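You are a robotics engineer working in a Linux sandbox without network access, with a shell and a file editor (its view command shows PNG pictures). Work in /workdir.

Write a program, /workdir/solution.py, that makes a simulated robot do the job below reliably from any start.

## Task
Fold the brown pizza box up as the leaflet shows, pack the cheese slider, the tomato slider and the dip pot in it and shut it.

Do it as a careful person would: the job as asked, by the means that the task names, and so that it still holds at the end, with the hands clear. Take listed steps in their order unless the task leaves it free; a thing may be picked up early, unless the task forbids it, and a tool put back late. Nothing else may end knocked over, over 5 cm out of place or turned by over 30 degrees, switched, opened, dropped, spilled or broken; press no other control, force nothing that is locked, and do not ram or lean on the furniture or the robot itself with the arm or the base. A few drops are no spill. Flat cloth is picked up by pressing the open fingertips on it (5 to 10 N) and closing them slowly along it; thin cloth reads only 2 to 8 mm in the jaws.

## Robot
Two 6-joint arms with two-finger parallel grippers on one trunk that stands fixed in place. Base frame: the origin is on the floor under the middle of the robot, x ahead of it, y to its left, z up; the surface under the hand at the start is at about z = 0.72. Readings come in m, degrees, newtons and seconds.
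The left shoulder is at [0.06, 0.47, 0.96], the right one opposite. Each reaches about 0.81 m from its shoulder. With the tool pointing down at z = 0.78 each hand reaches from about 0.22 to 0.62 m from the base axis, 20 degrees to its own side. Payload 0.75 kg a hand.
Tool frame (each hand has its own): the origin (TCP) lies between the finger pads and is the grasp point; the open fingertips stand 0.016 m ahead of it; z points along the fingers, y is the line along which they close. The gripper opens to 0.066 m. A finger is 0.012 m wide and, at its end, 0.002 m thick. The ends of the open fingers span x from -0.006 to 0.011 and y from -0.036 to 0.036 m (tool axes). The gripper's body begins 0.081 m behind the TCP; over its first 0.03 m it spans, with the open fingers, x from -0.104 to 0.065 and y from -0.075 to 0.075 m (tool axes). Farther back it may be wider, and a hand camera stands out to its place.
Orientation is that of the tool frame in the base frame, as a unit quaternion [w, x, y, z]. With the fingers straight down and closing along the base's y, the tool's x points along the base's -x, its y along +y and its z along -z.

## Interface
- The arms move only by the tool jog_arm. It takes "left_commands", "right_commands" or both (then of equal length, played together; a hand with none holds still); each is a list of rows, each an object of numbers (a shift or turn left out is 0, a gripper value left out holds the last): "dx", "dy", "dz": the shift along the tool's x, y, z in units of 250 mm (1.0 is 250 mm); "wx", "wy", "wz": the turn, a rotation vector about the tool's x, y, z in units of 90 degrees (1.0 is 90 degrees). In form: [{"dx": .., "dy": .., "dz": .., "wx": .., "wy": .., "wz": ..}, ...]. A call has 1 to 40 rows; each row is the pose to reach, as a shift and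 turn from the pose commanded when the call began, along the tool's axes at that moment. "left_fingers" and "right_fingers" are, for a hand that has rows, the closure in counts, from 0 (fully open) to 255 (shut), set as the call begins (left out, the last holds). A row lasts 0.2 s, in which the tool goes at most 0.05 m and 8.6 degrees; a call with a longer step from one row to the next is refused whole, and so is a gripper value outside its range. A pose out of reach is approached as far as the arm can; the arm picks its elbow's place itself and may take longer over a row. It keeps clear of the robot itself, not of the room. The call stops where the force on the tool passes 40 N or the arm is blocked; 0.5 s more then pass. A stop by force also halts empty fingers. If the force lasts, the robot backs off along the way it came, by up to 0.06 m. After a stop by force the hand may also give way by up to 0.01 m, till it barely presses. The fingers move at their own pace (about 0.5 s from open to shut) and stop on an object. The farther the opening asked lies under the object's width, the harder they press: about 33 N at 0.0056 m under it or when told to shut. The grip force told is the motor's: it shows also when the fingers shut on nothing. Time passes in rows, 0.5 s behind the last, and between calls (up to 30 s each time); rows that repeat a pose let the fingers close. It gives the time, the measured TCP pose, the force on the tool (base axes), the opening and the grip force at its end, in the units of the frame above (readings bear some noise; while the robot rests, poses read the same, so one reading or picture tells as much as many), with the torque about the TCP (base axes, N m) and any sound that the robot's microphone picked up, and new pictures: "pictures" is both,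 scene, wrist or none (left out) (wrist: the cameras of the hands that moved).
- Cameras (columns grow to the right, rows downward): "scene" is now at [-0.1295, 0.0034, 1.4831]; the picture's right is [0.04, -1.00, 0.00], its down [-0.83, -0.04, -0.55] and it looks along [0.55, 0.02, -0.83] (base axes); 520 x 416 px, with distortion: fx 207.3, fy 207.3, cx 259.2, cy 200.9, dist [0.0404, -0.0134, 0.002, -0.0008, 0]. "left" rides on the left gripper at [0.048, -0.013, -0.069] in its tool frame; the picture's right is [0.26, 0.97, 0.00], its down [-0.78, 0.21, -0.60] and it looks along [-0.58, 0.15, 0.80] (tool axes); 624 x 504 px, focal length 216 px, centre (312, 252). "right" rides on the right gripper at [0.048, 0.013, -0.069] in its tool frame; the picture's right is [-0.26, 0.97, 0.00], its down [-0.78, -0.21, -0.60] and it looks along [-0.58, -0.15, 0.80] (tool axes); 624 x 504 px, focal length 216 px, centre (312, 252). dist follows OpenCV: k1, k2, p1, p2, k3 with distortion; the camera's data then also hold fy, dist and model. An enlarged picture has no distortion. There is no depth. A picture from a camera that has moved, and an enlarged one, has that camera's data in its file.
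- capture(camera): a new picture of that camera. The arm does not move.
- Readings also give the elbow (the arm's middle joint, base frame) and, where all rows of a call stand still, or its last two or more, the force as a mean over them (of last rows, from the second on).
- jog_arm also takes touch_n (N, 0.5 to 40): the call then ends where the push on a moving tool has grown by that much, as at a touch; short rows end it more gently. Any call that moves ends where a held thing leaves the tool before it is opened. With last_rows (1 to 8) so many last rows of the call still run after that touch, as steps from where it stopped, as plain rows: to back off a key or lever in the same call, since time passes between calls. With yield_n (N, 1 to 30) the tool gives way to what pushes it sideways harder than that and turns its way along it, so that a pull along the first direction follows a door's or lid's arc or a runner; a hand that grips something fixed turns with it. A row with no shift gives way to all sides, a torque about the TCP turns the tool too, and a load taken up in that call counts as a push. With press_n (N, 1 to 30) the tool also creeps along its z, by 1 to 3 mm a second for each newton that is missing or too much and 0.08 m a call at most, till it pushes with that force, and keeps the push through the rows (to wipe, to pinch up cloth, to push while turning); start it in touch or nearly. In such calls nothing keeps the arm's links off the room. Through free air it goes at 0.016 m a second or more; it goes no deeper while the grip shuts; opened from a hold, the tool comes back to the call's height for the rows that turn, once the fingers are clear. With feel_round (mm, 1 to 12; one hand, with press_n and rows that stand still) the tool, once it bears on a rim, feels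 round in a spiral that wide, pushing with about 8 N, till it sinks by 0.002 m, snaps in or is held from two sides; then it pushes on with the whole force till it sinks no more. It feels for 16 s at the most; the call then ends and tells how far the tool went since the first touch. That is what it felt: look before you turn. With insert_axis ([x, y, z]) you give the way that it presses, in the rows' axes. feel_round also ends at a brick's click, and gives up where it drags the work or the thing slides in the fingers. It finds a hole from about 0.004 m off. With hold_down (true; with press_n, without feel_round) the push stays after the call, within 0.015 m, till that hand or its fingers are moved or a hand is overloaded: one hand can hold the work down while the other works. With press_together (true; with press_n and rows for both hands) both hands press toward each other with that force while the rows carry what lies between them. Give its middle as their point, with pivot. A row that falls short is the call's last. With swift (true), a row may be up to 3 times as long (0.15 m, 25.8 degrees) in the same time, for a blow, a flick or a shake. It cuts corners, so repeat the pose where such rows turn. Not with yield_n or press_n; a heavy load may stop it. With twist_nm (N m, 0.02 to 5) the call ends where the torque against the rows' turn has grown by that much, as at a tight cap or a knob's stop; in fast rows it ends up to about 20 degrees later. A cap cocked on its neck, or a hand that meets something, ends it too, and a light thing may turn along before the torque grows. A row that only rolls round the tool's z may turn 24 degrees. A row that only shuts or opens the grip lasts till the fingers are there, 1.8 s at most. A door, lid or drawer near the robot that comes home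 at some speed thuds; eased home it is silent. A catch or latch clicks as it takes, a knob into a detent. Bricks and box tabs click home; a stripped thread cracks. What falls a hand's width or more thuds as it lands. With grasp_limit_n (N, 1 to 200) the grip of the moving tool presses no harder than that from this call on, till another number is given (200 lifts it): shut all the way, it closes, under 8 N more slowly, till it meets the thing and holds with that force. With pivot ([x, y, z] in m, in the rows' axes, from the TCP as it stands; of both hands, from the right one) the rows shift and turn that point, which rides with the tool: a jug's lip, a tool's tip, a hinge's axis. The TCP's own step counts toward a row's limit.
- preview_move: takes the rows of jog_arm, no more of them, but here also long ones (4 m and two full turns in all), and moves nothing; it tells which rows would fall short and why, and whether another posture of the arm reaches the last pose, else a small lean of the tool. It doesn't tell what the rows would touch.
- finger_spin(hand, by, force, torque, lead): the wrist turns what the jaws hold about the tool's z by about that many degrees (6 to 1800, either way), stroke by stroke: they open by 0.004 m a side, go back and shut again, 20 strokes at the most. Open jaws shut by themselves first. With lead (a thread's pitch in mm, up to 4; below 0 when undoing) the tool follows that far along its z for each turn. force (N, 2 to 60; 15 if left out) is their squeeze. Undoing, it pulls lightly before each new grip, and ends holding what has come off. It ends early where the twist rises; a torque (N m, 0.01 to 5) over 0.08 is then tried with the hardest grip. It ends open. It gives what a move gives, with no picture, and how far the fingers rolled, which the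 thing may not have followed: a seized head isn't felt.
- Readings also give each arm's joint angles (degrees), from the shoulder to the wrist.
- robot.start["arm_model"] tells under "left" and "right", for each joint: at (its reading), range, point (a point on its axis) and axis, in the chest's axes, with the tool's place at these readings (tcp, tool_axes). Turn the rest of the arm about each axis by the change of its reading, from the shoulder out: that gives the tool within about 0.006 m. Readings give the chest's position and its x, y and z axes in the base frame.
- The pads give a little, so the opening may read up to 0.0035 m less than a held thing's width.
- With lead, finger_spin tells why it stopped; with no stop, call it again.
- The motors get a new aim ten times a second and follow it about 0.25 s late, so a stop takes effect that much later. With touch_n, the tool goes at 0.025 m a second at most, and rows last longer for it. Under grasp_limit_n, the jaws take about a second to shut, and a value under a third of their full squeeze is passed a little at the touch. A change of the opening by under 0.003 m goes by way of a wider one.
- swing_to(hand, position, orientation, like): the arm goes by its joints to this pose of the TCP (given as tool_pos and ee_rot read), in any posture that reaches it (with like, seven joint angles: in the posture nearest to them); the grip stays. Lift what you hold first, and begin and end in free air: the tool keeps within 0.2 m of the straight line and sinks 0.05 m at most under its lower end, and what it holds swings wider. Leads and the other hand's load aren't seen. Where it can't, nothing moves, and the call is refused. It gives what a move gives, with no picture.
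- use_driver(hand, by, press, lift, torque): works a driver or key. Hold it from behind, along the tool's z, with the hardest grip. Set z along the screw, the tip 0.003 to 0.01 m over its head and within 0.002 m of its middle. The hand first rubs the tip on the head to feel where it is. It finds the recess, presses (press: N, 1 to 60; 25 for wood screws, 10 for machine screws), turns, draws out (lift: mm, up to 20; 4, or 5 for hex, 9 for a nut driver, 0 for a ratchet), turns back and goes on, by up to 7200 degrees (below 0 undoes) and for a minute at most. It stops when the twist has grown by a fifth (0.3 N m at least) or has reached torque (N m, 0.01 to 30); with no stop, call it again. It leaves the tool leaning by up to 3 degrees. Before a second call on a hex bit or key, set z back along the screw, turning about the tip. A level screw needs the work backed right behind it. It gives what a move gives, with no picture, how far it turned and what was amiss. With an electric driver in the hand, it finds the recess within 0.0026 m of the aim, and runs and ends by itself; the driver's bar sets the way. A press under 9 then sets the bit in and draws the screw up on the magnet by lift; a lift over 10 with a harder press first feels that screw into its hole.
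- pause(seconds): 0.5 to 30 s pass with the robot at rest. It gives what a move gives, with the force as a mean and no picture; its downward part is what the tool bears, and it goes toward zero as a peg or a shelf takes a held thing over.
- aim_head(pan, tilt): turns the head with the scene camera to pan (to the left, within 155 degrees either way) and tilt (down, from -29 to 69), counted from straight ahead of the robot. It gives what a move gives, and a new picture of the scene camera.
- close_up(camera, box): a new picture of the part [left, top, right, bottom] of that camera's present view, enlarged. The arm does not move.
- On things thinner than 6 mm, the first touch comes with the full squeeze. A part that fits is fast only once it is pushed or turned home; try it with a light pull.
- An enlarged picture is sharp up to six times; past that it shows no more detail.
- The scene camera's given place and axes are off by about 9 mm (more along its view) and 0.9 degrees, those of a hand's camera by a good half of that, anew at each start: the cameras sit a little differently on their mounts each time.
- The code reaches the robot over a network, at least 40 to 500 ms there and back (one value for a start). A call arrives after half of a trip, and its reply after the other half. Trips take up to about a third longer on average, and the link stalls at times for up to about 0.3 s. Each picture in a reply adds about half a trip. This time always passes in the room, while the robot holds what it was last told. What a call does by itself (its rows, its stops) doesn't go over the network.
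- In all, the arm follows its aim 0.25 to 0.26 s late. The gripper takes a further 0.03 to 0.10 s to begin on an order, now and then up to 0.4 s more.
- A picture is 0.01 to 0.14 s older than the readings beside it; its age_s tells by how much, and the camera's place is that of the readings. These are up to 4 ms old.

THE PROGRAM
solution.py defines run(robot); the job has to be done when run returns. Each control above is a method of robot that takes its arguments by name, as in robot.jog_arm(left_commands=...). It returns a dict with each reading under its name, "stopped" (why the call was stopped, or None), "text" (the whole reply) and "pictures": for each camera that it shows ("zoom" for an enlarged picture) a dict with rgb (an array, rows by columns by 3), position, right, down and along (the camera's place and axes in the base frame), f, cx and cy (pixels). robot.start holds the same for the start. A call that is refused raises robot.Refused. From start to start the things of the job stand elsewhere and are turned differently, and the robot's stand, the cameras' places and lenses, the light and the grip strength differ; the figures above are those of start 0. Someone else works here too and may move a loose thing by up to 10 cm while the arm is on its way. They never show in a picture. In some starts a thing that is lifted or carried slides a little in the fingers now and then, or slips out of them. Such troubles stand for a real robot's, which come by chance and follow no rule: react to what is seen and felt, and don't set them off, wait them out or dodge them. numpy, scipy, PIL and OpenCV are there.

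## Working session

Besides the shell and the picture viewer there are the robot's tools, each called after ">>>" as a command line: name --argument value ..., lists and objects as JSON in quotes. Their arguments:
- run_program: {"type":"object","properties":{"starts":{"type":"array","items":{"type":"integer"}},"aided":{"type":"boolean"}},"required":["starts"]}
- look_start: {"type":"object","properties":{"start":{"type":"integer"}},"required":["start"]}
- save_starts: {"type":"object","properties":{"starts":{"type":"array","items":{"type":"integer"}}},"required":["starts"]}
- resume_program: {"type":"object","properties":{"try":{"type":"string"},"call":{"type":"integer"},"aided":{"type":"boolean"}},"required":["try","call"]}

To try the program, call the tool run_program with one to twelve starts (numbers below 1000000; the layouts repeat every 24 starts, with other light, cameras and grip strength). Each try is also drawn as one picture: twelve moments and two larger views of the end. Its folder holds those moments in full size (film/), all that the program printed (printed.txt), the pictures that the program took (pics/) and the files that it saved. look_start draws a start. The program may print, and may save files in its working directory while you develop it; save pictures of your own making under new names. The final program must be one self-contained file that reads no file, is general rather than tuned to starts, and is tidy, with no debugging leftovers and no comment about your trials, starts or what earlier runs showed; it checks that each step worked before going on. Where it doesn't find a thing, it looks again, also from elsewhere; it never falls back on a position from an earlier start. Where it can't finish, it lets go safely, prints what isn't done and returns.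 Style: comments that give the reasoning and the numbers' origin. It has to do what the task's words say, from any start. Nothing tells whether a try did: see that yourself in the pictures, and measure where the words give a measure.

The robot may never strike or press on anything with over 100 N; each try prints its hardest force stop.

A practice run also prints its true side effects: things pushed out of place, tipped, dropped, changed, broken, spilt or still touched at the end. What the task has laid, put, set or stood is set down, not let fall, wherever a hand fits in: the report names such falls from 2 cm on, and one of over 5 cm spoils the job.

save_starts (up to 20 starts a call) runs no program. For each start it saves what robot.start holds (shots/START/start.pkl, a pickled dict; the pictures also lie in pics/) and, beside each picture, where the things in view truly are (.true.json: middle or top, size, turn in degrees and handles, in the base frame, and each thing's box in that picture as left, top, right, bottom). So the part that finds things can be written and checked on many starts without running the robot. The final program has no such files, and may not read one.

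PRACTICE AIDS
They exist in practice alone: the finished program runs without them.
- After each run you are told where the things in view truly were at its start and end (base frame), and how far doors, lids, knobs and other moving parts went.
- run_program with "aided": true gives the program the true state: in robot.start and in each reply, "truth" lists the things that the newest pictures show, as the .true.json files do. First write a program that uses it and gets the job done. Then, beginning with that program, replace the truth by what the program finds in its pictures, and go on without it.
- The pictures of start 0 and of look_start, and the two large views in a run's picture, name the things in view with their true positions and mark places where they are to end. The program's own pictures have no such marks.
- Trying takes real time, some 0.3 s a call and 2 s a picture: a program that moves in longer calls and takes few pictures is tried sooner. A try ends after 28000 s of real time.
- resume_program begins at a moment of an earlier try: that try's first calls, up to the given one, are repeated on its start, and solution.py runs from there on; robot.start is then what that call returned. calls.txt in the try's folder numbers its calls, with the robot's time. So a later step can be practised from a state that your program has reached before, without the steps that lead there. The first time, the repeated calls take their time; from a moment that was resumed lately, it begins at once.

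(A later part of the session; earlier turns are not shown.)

```bash
cd /workdir; sed -n 1,340p src/f_fold.py
```

```text
# ---------------------------------------------------------------- folding
# Measured on this card: a crease bent to some angle springs back to 0.64 of what that exceeds 15 degrees,
# and resists with about 1.6 N mm a radian for each mm of its length.

HOLD_FORCE = 24.0       # on the base: with the finger's friction enough for the folds, and well under the 40 N stop
EDGE_PUSH = 12.5        # on a flat panel's edge: enough to lift it past its yield, less than the holder bears
FOLD_GAP = 40.0
LID_PLACE = np.array([515.0, -6.0, 45.5])
PACKING_PLACE = np.array([358.0, -100.0, 68.0])
WALL_HEIGHT = 58.0
STRIP = ('front wall', 'wall top', 'inner wall')
NOSE_UP = 36.0                  # what the back wall's crease keeps of a right angle, under the box's weight
SPREAD = {'side': 70, 'fron': 55, 'wing': 32, 'flap': 64}      # how far from its middle a panel's edge is worked at
STRIP_SPOTS = (22, 52, 82)      # along the inner wall's edge: on a tab or clear of both


def rest_after(peak):
    return 0.64 * max(peak - 15, 0)


def peak_for(rest):
    return rest / 0.64 + 15


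def fold_force(angle, rest, length, radius):
    return 1.6 * length * np.radians(max(angle - max(rest, rest_after(angle)), 0)) / radius


def stacked(ways):
    """Tips and axes of many strokes, from a list of their steps."""
    return np.stack([way[0] for way in ways], 1), np.stack([way[1] for way in ways], 1)


def outer_finger(R, outward, gap):
    """From between the jaws to the end of the finger that lies toward 'outward'."""
    y = R[..., 1]
    return y * np.sign(np.sum(y * outward, axis=-1, keepdims=True)) * gap / 2


def under_edge(edge, radial, outward, depth, R, gap=FOLD_GAP):
    """Where the tip is when a panel's edge has ridden 'depth' up the outer finger's face.

    Once the panel is steeper than the finger, the finger's end pushes on its face, that far from the edge.
    """
    along = np.cross(UP, outward)
    down = unit(R[..., 2] - np.multiply.outer(R[..., 2] @ along, along))
    steeper = (-radial @ outward > down @ outward)[..., None]
    return edge + depth * np.where(steeper, -radial, down) - outer_finger(R, outward, gap)


class Folder(Watcher):
    """The folds. One hand presses the box on the table, the other works."""

    def __init__(self, robot):
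        super().__init__(robot)
        self.peaks = {}

    def insist(self, what, done, action, panel, tries, place=None, slack=6):
        """Bring the box to its place and attempt a step at a panel, until the look after it shows that it is done."""
        for _ in range(tries):
            if done():
                return
            if place is not None:
                self.bring(place, slack)
            self.attempt(what, action, panel)
        if not done():
            raise GiveUp(f'could not {what}')

    def attempt(self, what, action, panel=None):
        before = self.box
        for step in (action, self.withdraw):
            try:
                step()
            except Miss as miss:
                self.note('miss', what, miss)
                print(f'Trouble on the way to {what}: {miss}')
        self.look(panel, before)

    def withdraw(self):
        """Take all push off both hands, loosen their hold and lift them the way that is freest."""
        for arm in self.arms:
            if arm.force.any():
                arm.q = arm.measured()
            if arm.holding:
                self.release(arm, self.opening(arm) + 20)
        paths = {}
        for arm in self.arms:
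            tip, R = arm.pose()
            if tip[2] < TABLE + 75:
                ups = UP - np.linspace(0, 1, 4)[:, None] * R[:, 2] * [1, 1, 0] / max(-R[2, 2], 0.5)
                tips = tip + ups[:, None] * np.linspace(0, TABLE + 85 - tip[2], 7)[1:, None]
                space = np.nan_to_num(self.free_space(arm, arm.solve(tips, R), arm.gap), nan=-99)
                paths[arm] = self.straight(arm, [Way(tip, R), Way(tips[np.minimum(space, 20).sum(1).argmax(), -1], R, step=25)])
        if paths:
            self.play(paths)

    def stand_clear(self):
        for step in (self.withdraw, lambda: self.park(self.left), lambda: self.park(self.right)):
            try:
                step()
            except Miss as miss:
                print(f'Trouble in drawing back: {miss}')

    def best_place(self, wish, shapes, margin, *tasks):
        """The place nearest the wished one where the box, in all these shapes, keeps a margin to the room.

        Each task lists ways (arm, opening, tips, axes) to work at the box as it stands; one should be possible there.
        """
        here = self.box.place
        points = np.concatenate([rim_points(shape)[::6] for shape in shapes]
                                + [slab.world(np.c_[slab.corners, 0 * slab.offsets])
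                                   for shape in shapes for slab in shape.solids()])
        outside = {name: solid for name, solid in (self.things | {'plate': PLATE}).items()
                   if name == 'tray' or self.box.slabs['base'].distance(solid.t) > 5}
        best = np.array(wish, float)
        for spread in (35, 25, 10, 4):
            places = best + self.rng.normal(0, spread, (200, 3)) * [1, 1, 0.18] * np.arange(200).clip(0, 1)[:, None]
            turns = rot(2, np.radians(places[:, 2] - here[2]))

            def there(points):
                return (points - here * [1, 1, 0]) @ np.swapaxes(turns, 1, 2) + (places * [1, 1, 0])[:, None]

            # If it cannot be helped, the tray may be nudged; the leaflet less so, and the rest not at all.
            cost = norm((places - wish) * [1, 1, 4])
            for name, solid in outside.items():
                overlap = np.maximum(margin - solid.distance(there(points), sideways=True).min(1), 0)
                cost += {'tray': 0.5, 'leaflet': 4}.get(name, 20) * overlap ** 2
            for task in tasks:
                hardships = []
                for arm, gap, tips, R in task:
                    q = arm.solve(there(tips), turns[:, None] @ R)
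                    clear = np.nan_to_num(clearance(arm.balls(q, gap), self.room()))
                    hardships.append((np.maximum(6 - joint_room(q), 0) ** 2 + np.maximum(14 - clear, 0) ** 2).max(1))
                cost += 2 * np.min(hardships, axis=0)
            best = places[cost.argmin()]
        return best

    def pressing_plans(self, arm, spots, boxes, keep=300, dragged=None):
        """Ways to press with the shut fingers on one of the spots (u, v) of the panels that lie on the table."""
        n = 900
        home = unit((arm.shoulder - boxes[0].at(*spots[0])) * [1, 1, 0])
        R = tilted(home, self.rng.uniform(-30, 52, n), self.rng.uniform(-42, 42, n), self.rng.uniform(-180, 180, n))
        choice = self.rng.integers(len(spots), size=n)
        spots = np.c_[np.array(spots)[choice], CARD + resting_height(R)]
        places = [boxes[0]] + [dragged] * bool(dragged)
        tips = np.stack([box.slabs[box.ground].world(spots) for box in places], 1)
        tilt = np.degrees(np.arccos(-R[:, 2, 2]))
        flat = [name for name in PANELS if all(box.axes(name)[2, 2] > 0.99 for box in boxes)]
        cost = 0.1 * tilt + np.maximum(tilt - 42, 0) + 2 * choice * bool(dragged)
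        return self.rate(arm, R, tips, 0, boxes + places[1:], flat, cost, keep)

    def ridge_plans(self, arm, u, alongs, boxes):
        """Ways to press on the wall top with the shut fingers, their broad way across it so that they stay on it."""
        n, (out, along, _) = 400, self.box.axes()
        lean, ahead = self.rng.uniform(-45, 45, n), self.rng.uniform(-12, 12, n)
        R = tilted(along, lean, -ahead, self.rng.choice([0, 180], n) + self.rng.uniform(-25, 25, n))
        spots = np.c_[np.full(n, u), self.rng.choice(alongs, n), WALL_HEIGHT + resting_height(R)]
        return self.rate(arm, R, self.box.slabs['base'].world(spots)[:, None], 0, boxes,
                         (*STRIP, 'side+', 'front ear+', 'front ear-'), abs(lean) / 8 + abs(ahead) / 4, 100)

    def team(self, options):
        """Of several (worker's plans, holder's plans), the best pair."""
        score, work, hold = max((self.pair(*option) for option in options), key=lambda found: found[0])
        self.note('team', score, work, hold)
        if work is None:
            raise Miss('there is no room for both hands')
        return work, hold

    def make_room(self, arm, postures):
        """Park the other hand if it is near any of these postures."""
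        other = self.other(arm)
        if arm_to_arm(arm.balls(postures), other.balls()).min() < 30 and not other.force.any():
            self.park(other)

    def hover(self, arm, tip, R, gap):
        """Come to a place above the work and take out what the arm is off there."""
        self.fly(arm, tip, R, gap)
        self.move(arm, Way(tip, R), rest=1)
        if not self.other(arm).force.any():
            self.check_place()

    def press(self, plan, force=HOLD_FORCE):
        tip, R = plan.tips[0], plan.R
        self.make_room(plan.arm, plan.q)
        self.hover(plan.arm, tip + UP * 18, R, 0)
        self.move(plan.arm, Way(tip, R, step=6), Way(tip, R, -UP * force), rest=1)

    def drag(self, place):
        """Drag the flat blank under two pressing fingers, which grip the card a little better than the table does.

        They press far apart and near the corners of panels, or the table's friction would win in a turn;
        for the same reason the finger that goes less far presses less.
        """
        start, end = self.box, self.box.moved(place)
        spots = {self.left: [(120, 130), (120, 80), (70, 130), (75, 80), (175, 75), (120, 40)],
                 self.right: [(-120, -130), (-70, -130), (-120, -80), (-75, -80), (-170, -75), (-75, -40)]}
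        plans = self.team([[self.pressing_plans(arm, spots[arm], [start], 40, end) for arm in self.arms]])
        travels = [norm(plan.tips[1] - plan.tips[0]) for plan in plans]
        loads = {plan.arm: 5 + 9 * travel / max(travels) for plan, travel in zip(plans, travels)}
        for plan in plans:
            self.press(plan, loads[plan.arm])
        aims = {plan.arm: plan.tips[0] for plan in plans}
        for share in (1, 0.6, 0.6):
            left = [(plan.tips[1] - plan.arm.pose(plan.arm.measured())[0]) * [1, 1, 0] for plan in plans]
            if max(norm(left)) < 5:
                break
            paths = {}
            for plan, d in zip(plans, left):
                tips = np.linspace(aims[plan.arm], aims[plan.arm] + d * share, int(max(norm(left)) / 10) + 3)
                force = 2.5 * d / max(norm(d), 5) - UP * loads[plan.arm]
                paths[plan.arm] = [(plan.arm.solve(tip, plan.R), force) for tip in [*tips, tips[-1]]]
                aims[plan.arm] = tips[-1]
            if any(joint_room(path[-1][0]) < -9 for path in paths.values()):
                break
            self.play(paths)
        self.box = end

    def pinch(self, arm, force=14):
        """Shut the jaws on card, so lightly that their opening still shows whether there is any."""
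        arm.holding = True
        self.move(arm, gap=0, rest=5, grasp_limit_n=force)
        self.show(arm, 'pinch')
        if self.opening(arm) < 0.7:
            raise Miss('the jaws shut on nothing')

    def release(self, arm, gap):
        arm.holding = False
        self.move(arm, gap=gap, rest=2, grasp_limit_n=200)

    def pinch_pose(self, box, name, along, depth, side, flip):
        """Tip and axes for the jaws astride a standing wall, 'depth' down from its top, the wrist leaning along it."""
        crease, angle = box.crease(name), box.angles[name]
        z = -np.multiply.outer(cos(side), crease.radial(angle)) - np.multiply.outer(sin(side), crease.along)
        tip = (crease.middle + crease.radial(angle) * (PANELS[name].reach - depth)
               + crease.normal(angle) * PANELS['wall top'].reach / 2 * (name == 'front wall')
               + np.multiply.outer(along, crease.along))
        return tip, frame(z, np.multiply.outer(flip, crease.normal(angle)))

    def holding_plans(self, arm, boxes, name, depth, swivel=False):
        """Ways to come down astride a standing wall, go along with all these boxes and leave it again.

        With 'swivel' the hand keeps its axes and lets the wall turn between the fingers.
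        """
        n, path = 300, [boxes[0], *boxes, boxes[-1]]
        along, side = self.rng.uniform(-1, 1, n) * SPREAD[name[:4]], self.rng.uniform(-35, 35, n)
        flip = self.rng.choice([-1, 1], n)
        tips, R = stacked([self.pinch_pose(box, name, along, depth, side, flip) for box in path])
        if swivel:
            R[:] = R[:, :1]
        tips[:, [0, -1]] -= R[..., 2][:, [0, -1]] * (depth + 20)
        return self.rate(arm, R, tips, 32, path, STRIP if name == 'front wall' else [name],
                         abs(along) / 20 + abs(side) / 8)

    def grab(self, plan, force):
        """Pinch a wall as planned. Returns the ways from there on."""
        ways = [Way(*pose) for pose in zip(plan.tips, plan.R)]
        self.make_room(plan.arm, plan.q)
        self.hover(plan.arm, *ways[0][:2], 32)
        self.move(plan.arm, ways[1])
        self.pinch(plan.arm, force)
        return ways[1:]

    def take_hold(self, boxes, walls, depth=24, force=14):
        """Pinch one of the walls with the hand that goes best along with the boxes. Returns the arm and its ways."""
        plans = [plan for name in walls for arm in self.arms for plan in self.holding_plans(arm, boxes, name, depth)]
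        if not plans:
            raise Miss('no hand can get hold of the box')
        plan = max(plans, key=lambda plan: plan.score)
        self.note('hold', round(plan.score), plan.arm.name)
        return plan.arm, self.grab(plan, force)

    def shift(self, place, walls):
        """Pinch one of the standing walls and slide the box along the table."""
        arm, (start, end, away) = self.take_hold([self.box, self.box.moved(place)], walls)
        self.move(arm, *[way._replace(tip=way.tip + UP * 3) for way in (start, end)], end, rest=1)
        self.box = self.box.moved(place)
        self.release(arm, 32)
        self.move(arm, away)

    def edge_stroke(self, name, start, peak, R, swing, along):
        """Box and way for each step of the stroke that raises a panel whose edge is off the table.

        Past upright the hand leans back by 'swing' more, which spares reach.
        """
        crease, reach = self.box.crease(name), PANELS[name].reach
        steps = []
        for angle in np.linspace(start, peak, int((peak - start) / 6) + 2):
            depth = np.interp(angle, [start + 15, start + 50], [min(reach * sin(start), 12), 12])
            axes = about(crease.along, swing * np.interp(angle, [70, 125], [0, 1])) @ R
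            tip = under_edge(crease.point(angle, reach, along), crease.radial(angle), crease.out, depth, axes)
            force = (0.8 * fold_force(angle, start, 176, reach - depth) * crease.normal(angle)
                     - np.interp(angle, [25, 55], [6, 0]) * crease.radial(angle))
            steps.append((self.box.folded({name: angle}), Way(tip, axes, force)))
        return steps

    def plan_lift(self, name, stroke, alongs, inwards, off_line=20):
        """Both hands' parts in a stroke that starts at the edge of a panel; the holder presses in line with it.

        The open hand leans 15 degrees away from the panel, so that the finger's face is a steep ramp.
        Returns the holder's plan, the working arm, its axes at the first touch, and the stroke's arguments.
        """
        box, crease, n = self.box, self.box.crease(name), 250
        lean, side = self.rng.uniform(10, 22, n), self.rng.uniform(17, 28, n) * self.rng.choice([-1, 1], n)
        flip, swing = self.rng.choice([0, 180], n), self.rng.uniform(0, 28, n)
        R = tilted(crease.out, lean, side, flip)
        first = tilted(crease.out, self.rng.uniform(3, lean - 4), -3 * np.sign(side), flip + 12 * np.sign(side))
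        options = []
        for along in alongs:
            steps = stroke(R, swing, along)
            boxes, ways = zip(*[steps[k] for k in np.r_[0, np.linspace(0, len(steps) - 1, 5), 1].astype(int)])
            tips = np.stack([way.tip for way in ways], 1)
            tips[:, :2] += crease.out * 8
            tips[:, -1] += UP * 15 - crease.out * 50        # where the soft arm jumps to if the finger slips off
            axes = np.stack([first] + [way.R for way in ways[1:]], 1)
            spots = [(crease.middle + crease.along * (along + aside) - crease.out * inward - box.at(0, 0))
                     @ box.axes()[:2].T for aside in (-off_line, 0, off_line) for inward in inwards]
            cost = 0.5 * abs(lean - 15) + 0.3 * (abs(side) - 17) + abs(along) / 25 + swing / 20
            touched = STRIP if name == 'front wall' else [name]
            options += [([plan._replace(index=(plan.index, along))
                          for plan in self.rate(arm, axes, tips, FOLD_GAP, boxes, touched, cost)],
                         self.pressing_plans(self.other(arm), spots, list(boxes[1:6:2]))) for arm in self.arms]
        work, hold = self.team(options)
        i, along = work.index
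        return hold, work.arm, first[i], (R[i], swing[i], along)

    def engage_edge(self, arm, R, tip, force, outward):
        """Bring the finger down beside the edge, onto the table if the edge is low, and up to it."""
        low = tip[2] - abs(R[2, 1]) * FOLD_GAP / 2 < TABLE + 2
        tip, down = tip + UP * 4.9 * abs(R[2, 0]), -UP * 5 * low
        self.hover(arm, tip + outward * 8 + UP * 12, R, FOLD_GAP)
        self.move(arm, Way(tip + outward * 7, R, NO_FORCE, 5), Way(tip + outward * 7, R, down), Way(tip, R, down, 4),
                  Way(tip, R, force + down), rest=1)

    def start_lift(self, arm, first, R, crease, reach, along):
        """Flat card offers no gap to get under: push on its edge, and return the ways that lift it by 33 degrees.

        One corner of the finger's end takes the edge up by friction. That would slip at about 15 degrees,
        so after 4 mm the hand rocks from the axes 'first' to R, which walks the other corner under the edge.
        """
        corner = np.array([4.9 * np.sign(R[2, 0]), 0, 0])
```

```bash
cd /workdir; sed -n 341,680p src/f_fold.py
```

```text
        def way(angle, axes):
            return Way(crease.point(angle, reach, along) - outer_finger(axes, crease.out, FOLD_GAP) - axes @ corner, axes,
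                       fold_force(angle, 0, 176, reach) * crease.normal(angle) - EDGE_PUSH * crease.radial(angle), 3)

        ways = [way(0, first), way(5, first), way(8, frame(R[:, 2], first[:, 1])), way(9, R)]
        self.engage_edge(arm, first, ways[0].tip, ways[0].force, crease.out)
        return ways + [way(angle, R) for angle in range(12, 34, 3)]

    def overbend(self, name, rest):
        """How far to bend a crease for it to rest at 'rest': further each time that it has stayed short."""
        now, last = self.box.angles[name], self.peaks.get(name, 0)
        more = np.clip((rest - now) / 0.64, 6, 15) if last and now > rest_after(last) - 20 else 0
        return max(peak_for(rest), last + more)

    def check_edge(self, arm):
        """An edge that bears on the finger pushes the jaws open, which the gripper's motor feels."""
        if self.reply[arm.name + '_grip_force'] < 0.5:
            raise Miss('the edge slipped off the finger')

    def lift_edge(self, arm, ways):
        """Follow the ways of start_lift, and on by what the arm trails them: a centimetre, when it is stretched."""
        self.trace(arm, 'lift', ways)
        last = ways[-1]
        for _ in range(2):
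            self.check_edge(arm)
            low = ways[-1].tip[2] - arm.pose(arm.measured())[0][2]
            if low > 2:
                last = last._replace(tip=last.tip + UP * low)
                self.trace(arm, 'lift', [last])

    def raise_panel(self, name, rest):
        """Fold a panel up from the table and past its place."""
        peak, crease, start = self.overbend(name, rest), self.box.crease(name), self.box.angles[name]
        alongs = np.linspace(-1, 1, 5) * SPREAD[name[:4]]
        hold, arm, first, (R, swing, along) = self.plan_lift(
            name, lambda *how: self.edge_stroke(name, 0, peak, *how), alongs, (100, 120, 140, 155),
            20 if start < 8 else 45)
        self.press(hold)
        if start < 8:
            self.lift_edge(arm, self.start_lift(arm, first, R, crease, PANELS[name].reach, along))
            tip = arm.pose()[0]
            self.move(arm, Way(tip, R), Way(tip + crease.out * 18, R))
            start = 6
        steps = self.edge_stroke(name, start, peak, R, swing, along)
        self.engage_edge(arm, R, steps[0][1].tip, steps[0][1].force, crease.out)
        self.trace(arm, name, [way for _, way in steps[:5]])
        if start < 30:
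            self.check_edge(arm)
        self.trace(arm, name, [way for _, way in steps[5:]])
        self.box, self.peaks[name] = self.box.folded({name: rest_after(peak)}), peak
        self.take(self.robot.pause(seconds=10))
        back = [way for box, way in steps if box.angles[name] > rest_after(peak) - 20][::-3]
        self.move(arm, *[Way(way.tip, way.R, step=20) for way in back[1:]])

    def ear_stroke(self, name, peak, lean, flip):
        """Box and way for each step that turns a pinched ear, the wrist leaning toward the ear's crease.

        The jaws reach 13 mm down and cross the top edge 39 mm from the crease, which leaves the inner finger
        room up to 156 degrees. On the way they bring the side wall to 87 degrees, where the ear's lower edge
        still clears the card under it.
        """
        side, steps = PANELS[name].parent, []
        start, upright = self.box.angles[name], self.box.angles[side]
        for angle in np.linspace(start, peak, int((peak - start) / 5.9) + 2):
            box = self.box.folded({name: angle, side: np.interp(angle, [start, start + 25], [upright, 87])})
            crease = box.folded({side: min(box.angles[side] + 5, 87)}).crease(name)
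            up = crease.along * np.sign(crease.along[2])
            z = np.multiply.outer(sin(lean), crease.radial(angle)) - np.multiply.outer(cos(lean), up)
            u, v = np.sign(PANELS[name].hinge)
            steps.append((box, Way(box.at(u * (88.2 + 39), v * 150.2, CARD / 2, name) + z * 13,
                                   frame(z, np.multiply.outer(flip, crease.normal(angle))))))
        return steps

    def turn_ear(self, name, rest):
        """Pinch an ear and roll the hand about its crease. A mere push would lean the softer side wall over."""
        peak, gap = min(self.overbend(name, rest), 156), 20 if name == 'back ear+' else 30
        lean, flip = np.tile(np.arange(-15, 28, 3.0), 2), np.repeat([1, -1], 15)
        steps = self.ear_stroke(name, peak, lean, flip)
        boxes, ways = zip(*[steps[k] for k in np.linspace(0, len(steps) - 1, 7).astype(int)])
        tips, R = stacked(ways)
        u, v = np.sign(PANELS[name].hinge)
        spots = [(a, b) for a in (-40, 0, 40, 55) for b in (-40, 0, 40) if np.hypot(a - 75 * u, b - 70 * v) > 125]
        spots += [(a, b) for a in (165, 178, 193) for b in (30, 55, 68, 82)]
        work, hold = self.team([(self.rate(arm, R, tips, 20, boxes, [name, PANELS[name].parent], abs(lean) / 5),
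                                 self.pressing_plans(self.other(arm), spots, list(boxes[::3]))) for arm in self.arms])
        arm, steps = work.arm, self.ear_stroke(name, peak, lean[work.index], flip[work.index])
        self.press(hold, 16)
        first = steps[0][1]
        self.hover(arm, first.tip - first.R[:, 2] * 32, first.R, gap)
        self.move(arm, first)
        self.pinch(arm)
        self.trace(arm, name, [way for _, way in steps], gap=0, grasp_limit_n=200)
        self.box, self.peaks[name] = self.box.folded({name: rest_after(peak) - 3}), peak
        self.take(self.robot.pause(seconds=15))
        self.move(arm, *[way for box, way in steps[-2::-1] if box.angles[name] > rest_after(peak) - 6])
        self.release(arm, 24)

    def strip(self, wall, top):
        """The box with its front wall at an angle, and the two creases of the wall top sharing the angle 'top'."""
        return self.box.folded({'front wall': wall, 'wall top': top / 2, 'inner wall': top / 2})

    def strip_stroke(self, R, swing, along):
        """Box and way for each step that raises the front wall, from the free edge of the inner wall on.

        A push out there would fold the wall top over before the wall is up. So as soon as that edge is off
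        the table, the finger goes in under it, as near to the wall top as lets the other finger clear the ears.
        """
        foot, steps = self.box.crease('front wall'), []
        walls = np.linspace(max(self.box.angles['front wall'], 22), 89, 12)
        for wall, top, lever in [(0, 0, 51.5), (0, 34, 51.5)] + [(wall, 22, 6) for wall in walls]:
            box = self.strip(wall, top)
            finger = box.crease('inner wall').point(top / 2, lever, along)
            steps.append((box, Way(finger - outer_finger(R, foot.out, FOLD_GAP), R,
                                   0.8 * fold_force(wall, 0, 196, 68) * foot.normal(wall))))
        return steps

    def raise_strip(self):
        hold, arm, first, (R, swing, along) = self.plan_lift('front wall', self.strip_stroke, STRIP_SPOTS,
                                                             (110, 130, 150))
        self.press(hold)
        ways, out = [way for _, way in self.strip_stroke(R, swing, along)[2:]], self.box.axes()[0]
        edge = self.box.at(204.8, along, 0, 'inner wall')
        if edge[2] < TABLE + 5:
            self.lift_edge(arm, self.start_lift(arm, first, R, self.strip(0, 0).crease('wall top'), 58.3, along))
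        else:
            beside = edge - outer_finger(R, out, FOLD_GAP) + out * 12
            self.hover(arm, beside + UP * 15, R, FOLD_GAP)
            self.move(arm, Way(beside - UP * min(edge[2] - TABLE - 1, 20), R))
        self.trace(arm, 'front wall', [ways[0]._replace(force=-3 * out, step=7)] + ways[1:])
        self.box = self.strip(rest_after(89), 15)
        self.take(self.robot.pause(seconds=12))
        tip = ways[-1].tip
        self.move(arm, *[Way(tip + out * ahead + UP * up, R, step=15) for ahead, up in ((35, 5), (65, 35), (70, 70))])

    def tuck_stroke(self, side, flip, along):
        """Box, way and opening for each step that folds the wall top over and the inner wall down.

        The inner finger first presses hard just inside the wall top, which bends that alone, then goes out on
        the inner wall and leads it down. The hand leans outward, so that the other finger gets behind the front
        wall; closing, it keeps that from springing back, and the wall top ends up between the two.
        """
        out, steps = self.box.axes()[0], []
        rest = [self.box.angles[name] for name in STRIP]
        # The three angles, how far out on the inner wall the finger is, the hand's lean and its downward push.
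        keys = [(78, 14, 12, 35, 28, 0), (86, 22, 19, 35, 28, 1), (88, 34, 27, 35, 28, 2), (88, 47, 29, 35, 30, 3),
                (88, 57, 30, 34, 33, 3), (88, 58, 30, 24, 35, 5), (88, 60, 30, 15, 35, 7), (88, 72, 36, 14, 33, 10),
                (88, 82, 46, 16, 29, 10), (88, 86, 58, 21, 22, 8), (89, 86, 68, 30, 13, 5), (89, 86, 72, 44, 4, 2)]
        keys = [(*rest, 34, 28, 0)] * 2 + keys
        for k, (wall, top, inner, lever, lean, push) in enumerate(keys):
            box, R = self.box.folded(dict(zip(STRIP, (wall, top, inner)))), tilted(out, lean + 0 * side, side, flip)
            crease, foot = box.crease('inner wall'), box.crease('front wall')
            finger = crease.point(inner, lever, along)
            if k < 2:       # down beside the free edge, then in under it
                finger += out * (20 * crease.radial(inner) @ out + 12) + UP * 25 * (k == 0)
            gap = 56
            if k > 1 and top + inner > 80:
                gap = (finger - foot.point(wall, 0)) @ foot.normal(wall) / cos(lean + wall - 90) + 1
            steps.append((box, Way(finger + outer_finger(R, out, gap), R, -UP * push), gap))
        return steps

    def tuck_strip(self):
        side, flip = np.tile(np.arange(-28, 29, 2.0), 2), np.repeat([0, 180], 29)
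        spots, options = [(a, b) for a in (-60, -45, -30) for b in (-40, -20, 0, 20, 40)], []
        for along in (50,):
            steps = self.tuck_stroke(side, flip, along)
            boxes, ways, _ = zip(*[steps[k] for k in np.linspace(0, len(steps) - 1, 7).astype(int)])
            tips, R = stacked(ways)
            options += [([plan._replace(index=(plan.index, along)) for plan in self.rate(
                arm, R, tips, 40, boxes, STRIP, abs(abs(side) - 20) / 3)],
                self.pressing_plans(self.other(arm), spots, [box for box, _, _ in steps[2:11]])) for arm in self.arms]
        work, hold = self.team(options)
        arm, (i, along) = work.arm, work.index
        steps = self.tuck_stroke(side[i], flip[i], along)
        self.press(hold)
        self.hover(arm, *steps[0][1][:2], steps[0][2])
        for _, way, gap in steps[1:]:
            self.trace(arm, 'front wall', [way], gap=gap)
        self.box = self.strip(90, 180)
        self.seat_tabs(arm, along, steps[-1][1].R)
        self.release(arm, 30)

    def seat_tabs(self, arm, along, R):
        """Squeeze the foot of the inner wall home.

        The tabs are 2 mm too long to pass and scrape over the base. A slight lift eases that,
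        and an outward pull adds to the squeeze.
        """
        out, gap = self.box.axes()[0], self.opening(arm)
        self.trace(arm, 'front wall', [Way(self.box.at(93 - gap / 2, along, 9), R, -UP * 3)] * 3, gap=gap + 2)
        for pull in (0, 3, 5, 7, 0, 7, 9, 0, 9, 11):
            gap = self.opening(arm)
            if gap < 11:
                return
            self.trace(arm, 'front wall', [Way(self.box.at(96 - gap / 2, along, 12), R, UP * 3 + out * pull)] * 4, gap=0)
        raise Miss('the inner wall did not come home')

    def push_tabs(self):
        """A hard squeeze at the wall's foot brings the tabs over their slots; under a light one they can be pushed in.

        The jaws lean in a little, so that they bear on the foot of the inner wall and not on its top.
        """
        upright = self.box.folded({'front wall': self.rng.uniform(91, 93)})
        arm, (way, away) = self.take_hold([upright], ['front wall'], 44.5, 200)
        for push in (0, 10, 18):
            self.move(arm, Way(way.tip - UP * push / 8, way.R, -UP * push), gap=0, rest=4, grasp_limit_n=10)
            self.show(arm, 'tabs')
        self.move(arm, way)
        self.release(arm, 32)
        self.move(arm, away)

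    def bring(self, place, slack=6):
        """Slide the box to a place where the hands have room: by a wall if one stands, else flat."""
        walls = ('side-', 'side+', 'front wall') if self.box.ground == 'base' else ('front wall',)
        walls = [name for name in walls if self.box.angles[name] > 60]
        slides = 0
        while slides < 4 and norm((self.box.place - place) * [1, 1, 2.5]) > slack:
            self.attempt('slide the box', lambda: self.shift(place, walls) if walls else self.drag(place))
            slides += 1
        return slides

    def fold(self, name, rest, least, how, place, slack):
        self.insist(f'fold the {name}', lambda: self.box.angles[name] > least, lambda: how(name, rest), name, 9,
                    place, slack)

    def clear_place(self, name, wish, arm):
        """A place near the wished one where the named panel can swing up, and that arm can work at it."""
        works = []
        for along, side in itertools.product(np.array([-1, 0, 1]) * SPREAD[name[:4]], (-18.0, 18.0)):
            steps = self.edge_stroke(name, 0, 145, tilted(self.box.crease(name).out, 13.0, side), 15, along)
            tips, R = (np.array(part) for part in zip(*[way[:2] for _, way in steps[::11]]))
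            works.append((arm, FOLD_GAP, tips, R))
        return self.best_place(wish, [self.box.folded({name: angle}) for angle in (0, 45, 60, 85)], 8, works)

    def fold_sides(self):
        for name, wish, arm, slack in (('side-', (311, -191, 45), self.right, 16),
                                       ('side+', (345, -215, 42), self.left, 6)):
            self.fold(name, 85, 82, self.raise_panel, self.clear_place(name, wish, arm), slack)

    def fold_ears(self):
        """Once the ear next to the robot's plate is in, the box can come nearer to the left arm."""
        way = self.ear_stroke('back ear+', 90, np.array([9.0]), np.array([1]))[0][1]
        R = tilted(self.box.axes()[1], np.array([30.0]), 0.0, 90.0)
        place = self.best_place((378, -205, 46), [self.box], 5, [(self.right, 20, way.tip, way.R)],
                                [(self.left, 0, self.box.at(u, 80)[None], R) for u in (180, 195)])
        self.fold('back ear+', 91, 84, self.turn_ear, place, 7)
        place = self.best_place((305, -160, 47), [self.box], 12)
        for name, least in (('front ear+', 81), ('front ear-', 81), ('back ear-', 84)):
            self.fold(name, 91, least, self.turn_ear, place, 12)

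    def fold_front(self):
        R = tilted(self.box.axes()[0], np.array([10, 15]), np.array([-3, 20]))
        works = [(self.left, FOLD_GAP, np.array([self.box.at(193, v)] * 2), R) for v in STRIP_SPOTS]
        place = self.best_place((310, -175, 48), [self.box], 8, works)
        self.insist('raise the front wall', lambda: self.box.angles['front wall'] > 42, self.raise_strip,
                    'front wall', 9, place, 9)
        self.save('strip')
        self.insist('fold the inner wall down', lambda: self.box.angles['inner wall'] > 75, self.tuck_strip,
                    'front wall', 2, place, 14)

    def click_tabs(self):
        self.insist('click the tabs home', lambda: self.clicks >= 2, self.push_tabs, 'front wall', 6)

    def pitched(self, pitch, place, bend=0.0):
        """The box with its nose up. Its lid lies flat on the table once the pitch has passed the crease's bend."""
        return Box(place, 'lid', self.box.angles | {'back wall': max(pitch, bend)}, max(bend - pitch, 0))

    def rock_up(self):
        """Fold the back wall by tipping the rest of the box up about its crease.

        The box stays nose up, as far as the crease keeps its bend. So it can slide on over the things in
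        front of it, which brings its lid out from under the robot's plate, flat and in reach.
        """
        start, bend, peak = self.box.place, self.box.angles['back wall'], 97
        end = self.best_place(LID_PLACE, [self.pitched(NOSE_UP - 5, start)], 12)
        pitches = np.r_[np.linspace(bend * (self.box.ground == 'lid'), peak, 13), np.linspace(peak, NOSE_UP, 7)[1:]]
        shares = np.interp(np.maximum.accumulate(pitches) - pitches[0], [0, 20, 45, peak], [0, 0.5, 0.95, 1])
        boxes = [self.pitched(pitch, start + (end - start) * share, bend) for pitch, share in zip(pitches, shares)]
        arm, ways = self.take_hold(boxes, ['front wall'], 38, 200)
        self.box = boxes[-1]
        self.trace(arm, ('back wall', 'lid', 'back ear+', 'side+', 'side-', 'front wall', 'inner wall'), ways[:13])
        self.take(self.robot.pause(seconds=10))
        self.move(arm, *ways[13:-1])
        self.release(arm, 32)
        self.move(arm, ways[-1])

    def fold_back(self):
        self.insist('fold the back wall', lambda: self.box.ground == 'lid' and self.box.angles['back wall'] > 25,
                    self.rock_up, 'back wall', 4)

    def start_flap(self, name, rest):
        """The right wrist is too straight at the flap to lift its edge by friction.

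        So that hand holds the flap down instead, while the left one raises the lid by its wing.
        """
        angles = np.r_[np.linspace(0, peak_for(rest), 5), np.linspace(rest, 0, 3)]
        boxes = [Box(self.box.place, name, self.box.angles | {name: angle, 'wing+': 74}) for angle in angles]
        spots = [(u, v) for u in (-336, -344) for v in (-45, -25, -5, 15)]
        work, hold = self.team([(self.holding_plans(self.left, boxes, 'wing+', 24, swivel=True),
                                 self.pressing_plans(self.right, spots, boxes[:5:2]))])
        self.press(hold, 20)
        arm, ways, hinge = work.arm, self.grab(work, 10), self.box.crease(name)
        # The box's weight, the crease and the twist in the pinch take about 4.5 N; the stretched arm is soft.
        lifts = [way._replace(force=4.5 * unit(np.cross(hinge.along, way.tip - hinge.middle))) for way in ways[1:5]]
        self.trace(arm, (name, 'lid', 'back wall', 'wing+'), lifts)
        self.box = self.box.folded({name: rest})
        self.take(self.robot.pause(seconds=3))
        self.move(arm, ways[5])
        self.move(hold.arm, Way(hold.tips[0], hold.R), Way(hold.tips[0] + UP * 35 - hold.R[:, 2] * 20, hold.R))
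        self.trace(arm, (name, 'lid', 'back wall', 'wing+'), ways[6:-1])
        self.release(arm, 32)
        self.move(arm, ways[-1])

    def fold_lid(self):
        """The wings have to stand upright to go in. The flap is left short, so that it rubs and holds the lid."""
        steps = [('wing-', 83, 81, self.raise_panel, self.right, 14), ('wing+', 78, 68, self.raise_panel, self.left, 14),
                 ('flap', 20, 11, self.start_flap, self.right, 12), ('flap', 62, 55, self.raise_panel, self.right, 9),
                 ('wing+', 83, 81, self.raise_panel, self.left, 14)]        # it has been bent back as a handle
        for name, rest, least, how, arm, slack in steps:
            self.fold(name, rest, least, how, self.clear_place(name, LID_PLACE, arm), slack)
            self.save(name + str(rest))

    def rock_down(self):
        """Put the box back on its base. The lid rises as the nose comes down, and passes the robot's plate."""
        start, pitch, boxes = self.box.place, self.box.angles['back wall'], [self.box]
        for share, way in ((0.15, 0.1), (0.3, 0.25), (0.45, 0.45), (0.6, 0.65), (0.75, 0.85), (0.88, 1), (1, 1)):
            shape = Box(start, 'lid', self.box.angles, pitch * share)
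            place = self.best_place(start + (PACKING_PLACE - start) * way, [shape], 12)
            boxes.append(Box(place, 'lid', self.box.angles, pitch * share))
        self.note('down', [(b.place, round(min(s.distance(rim_points(b)).min() for s in self.room()))) for b in boxes])
        arm, ways = self.take_hold(boxes, ['front wall'], 38, 200)
        self.move(arm, *ways[:-1], rest=1)
        self.box = Box(place, 'base', self.box.angles)
        self.release(arm, 32)
        self.move(arm, ways[-1])

    def stand(self):
        self.insist('put the box on its base', lambda: self.box.ground == 'base', self.rock_down, 'back wall', 4)
```

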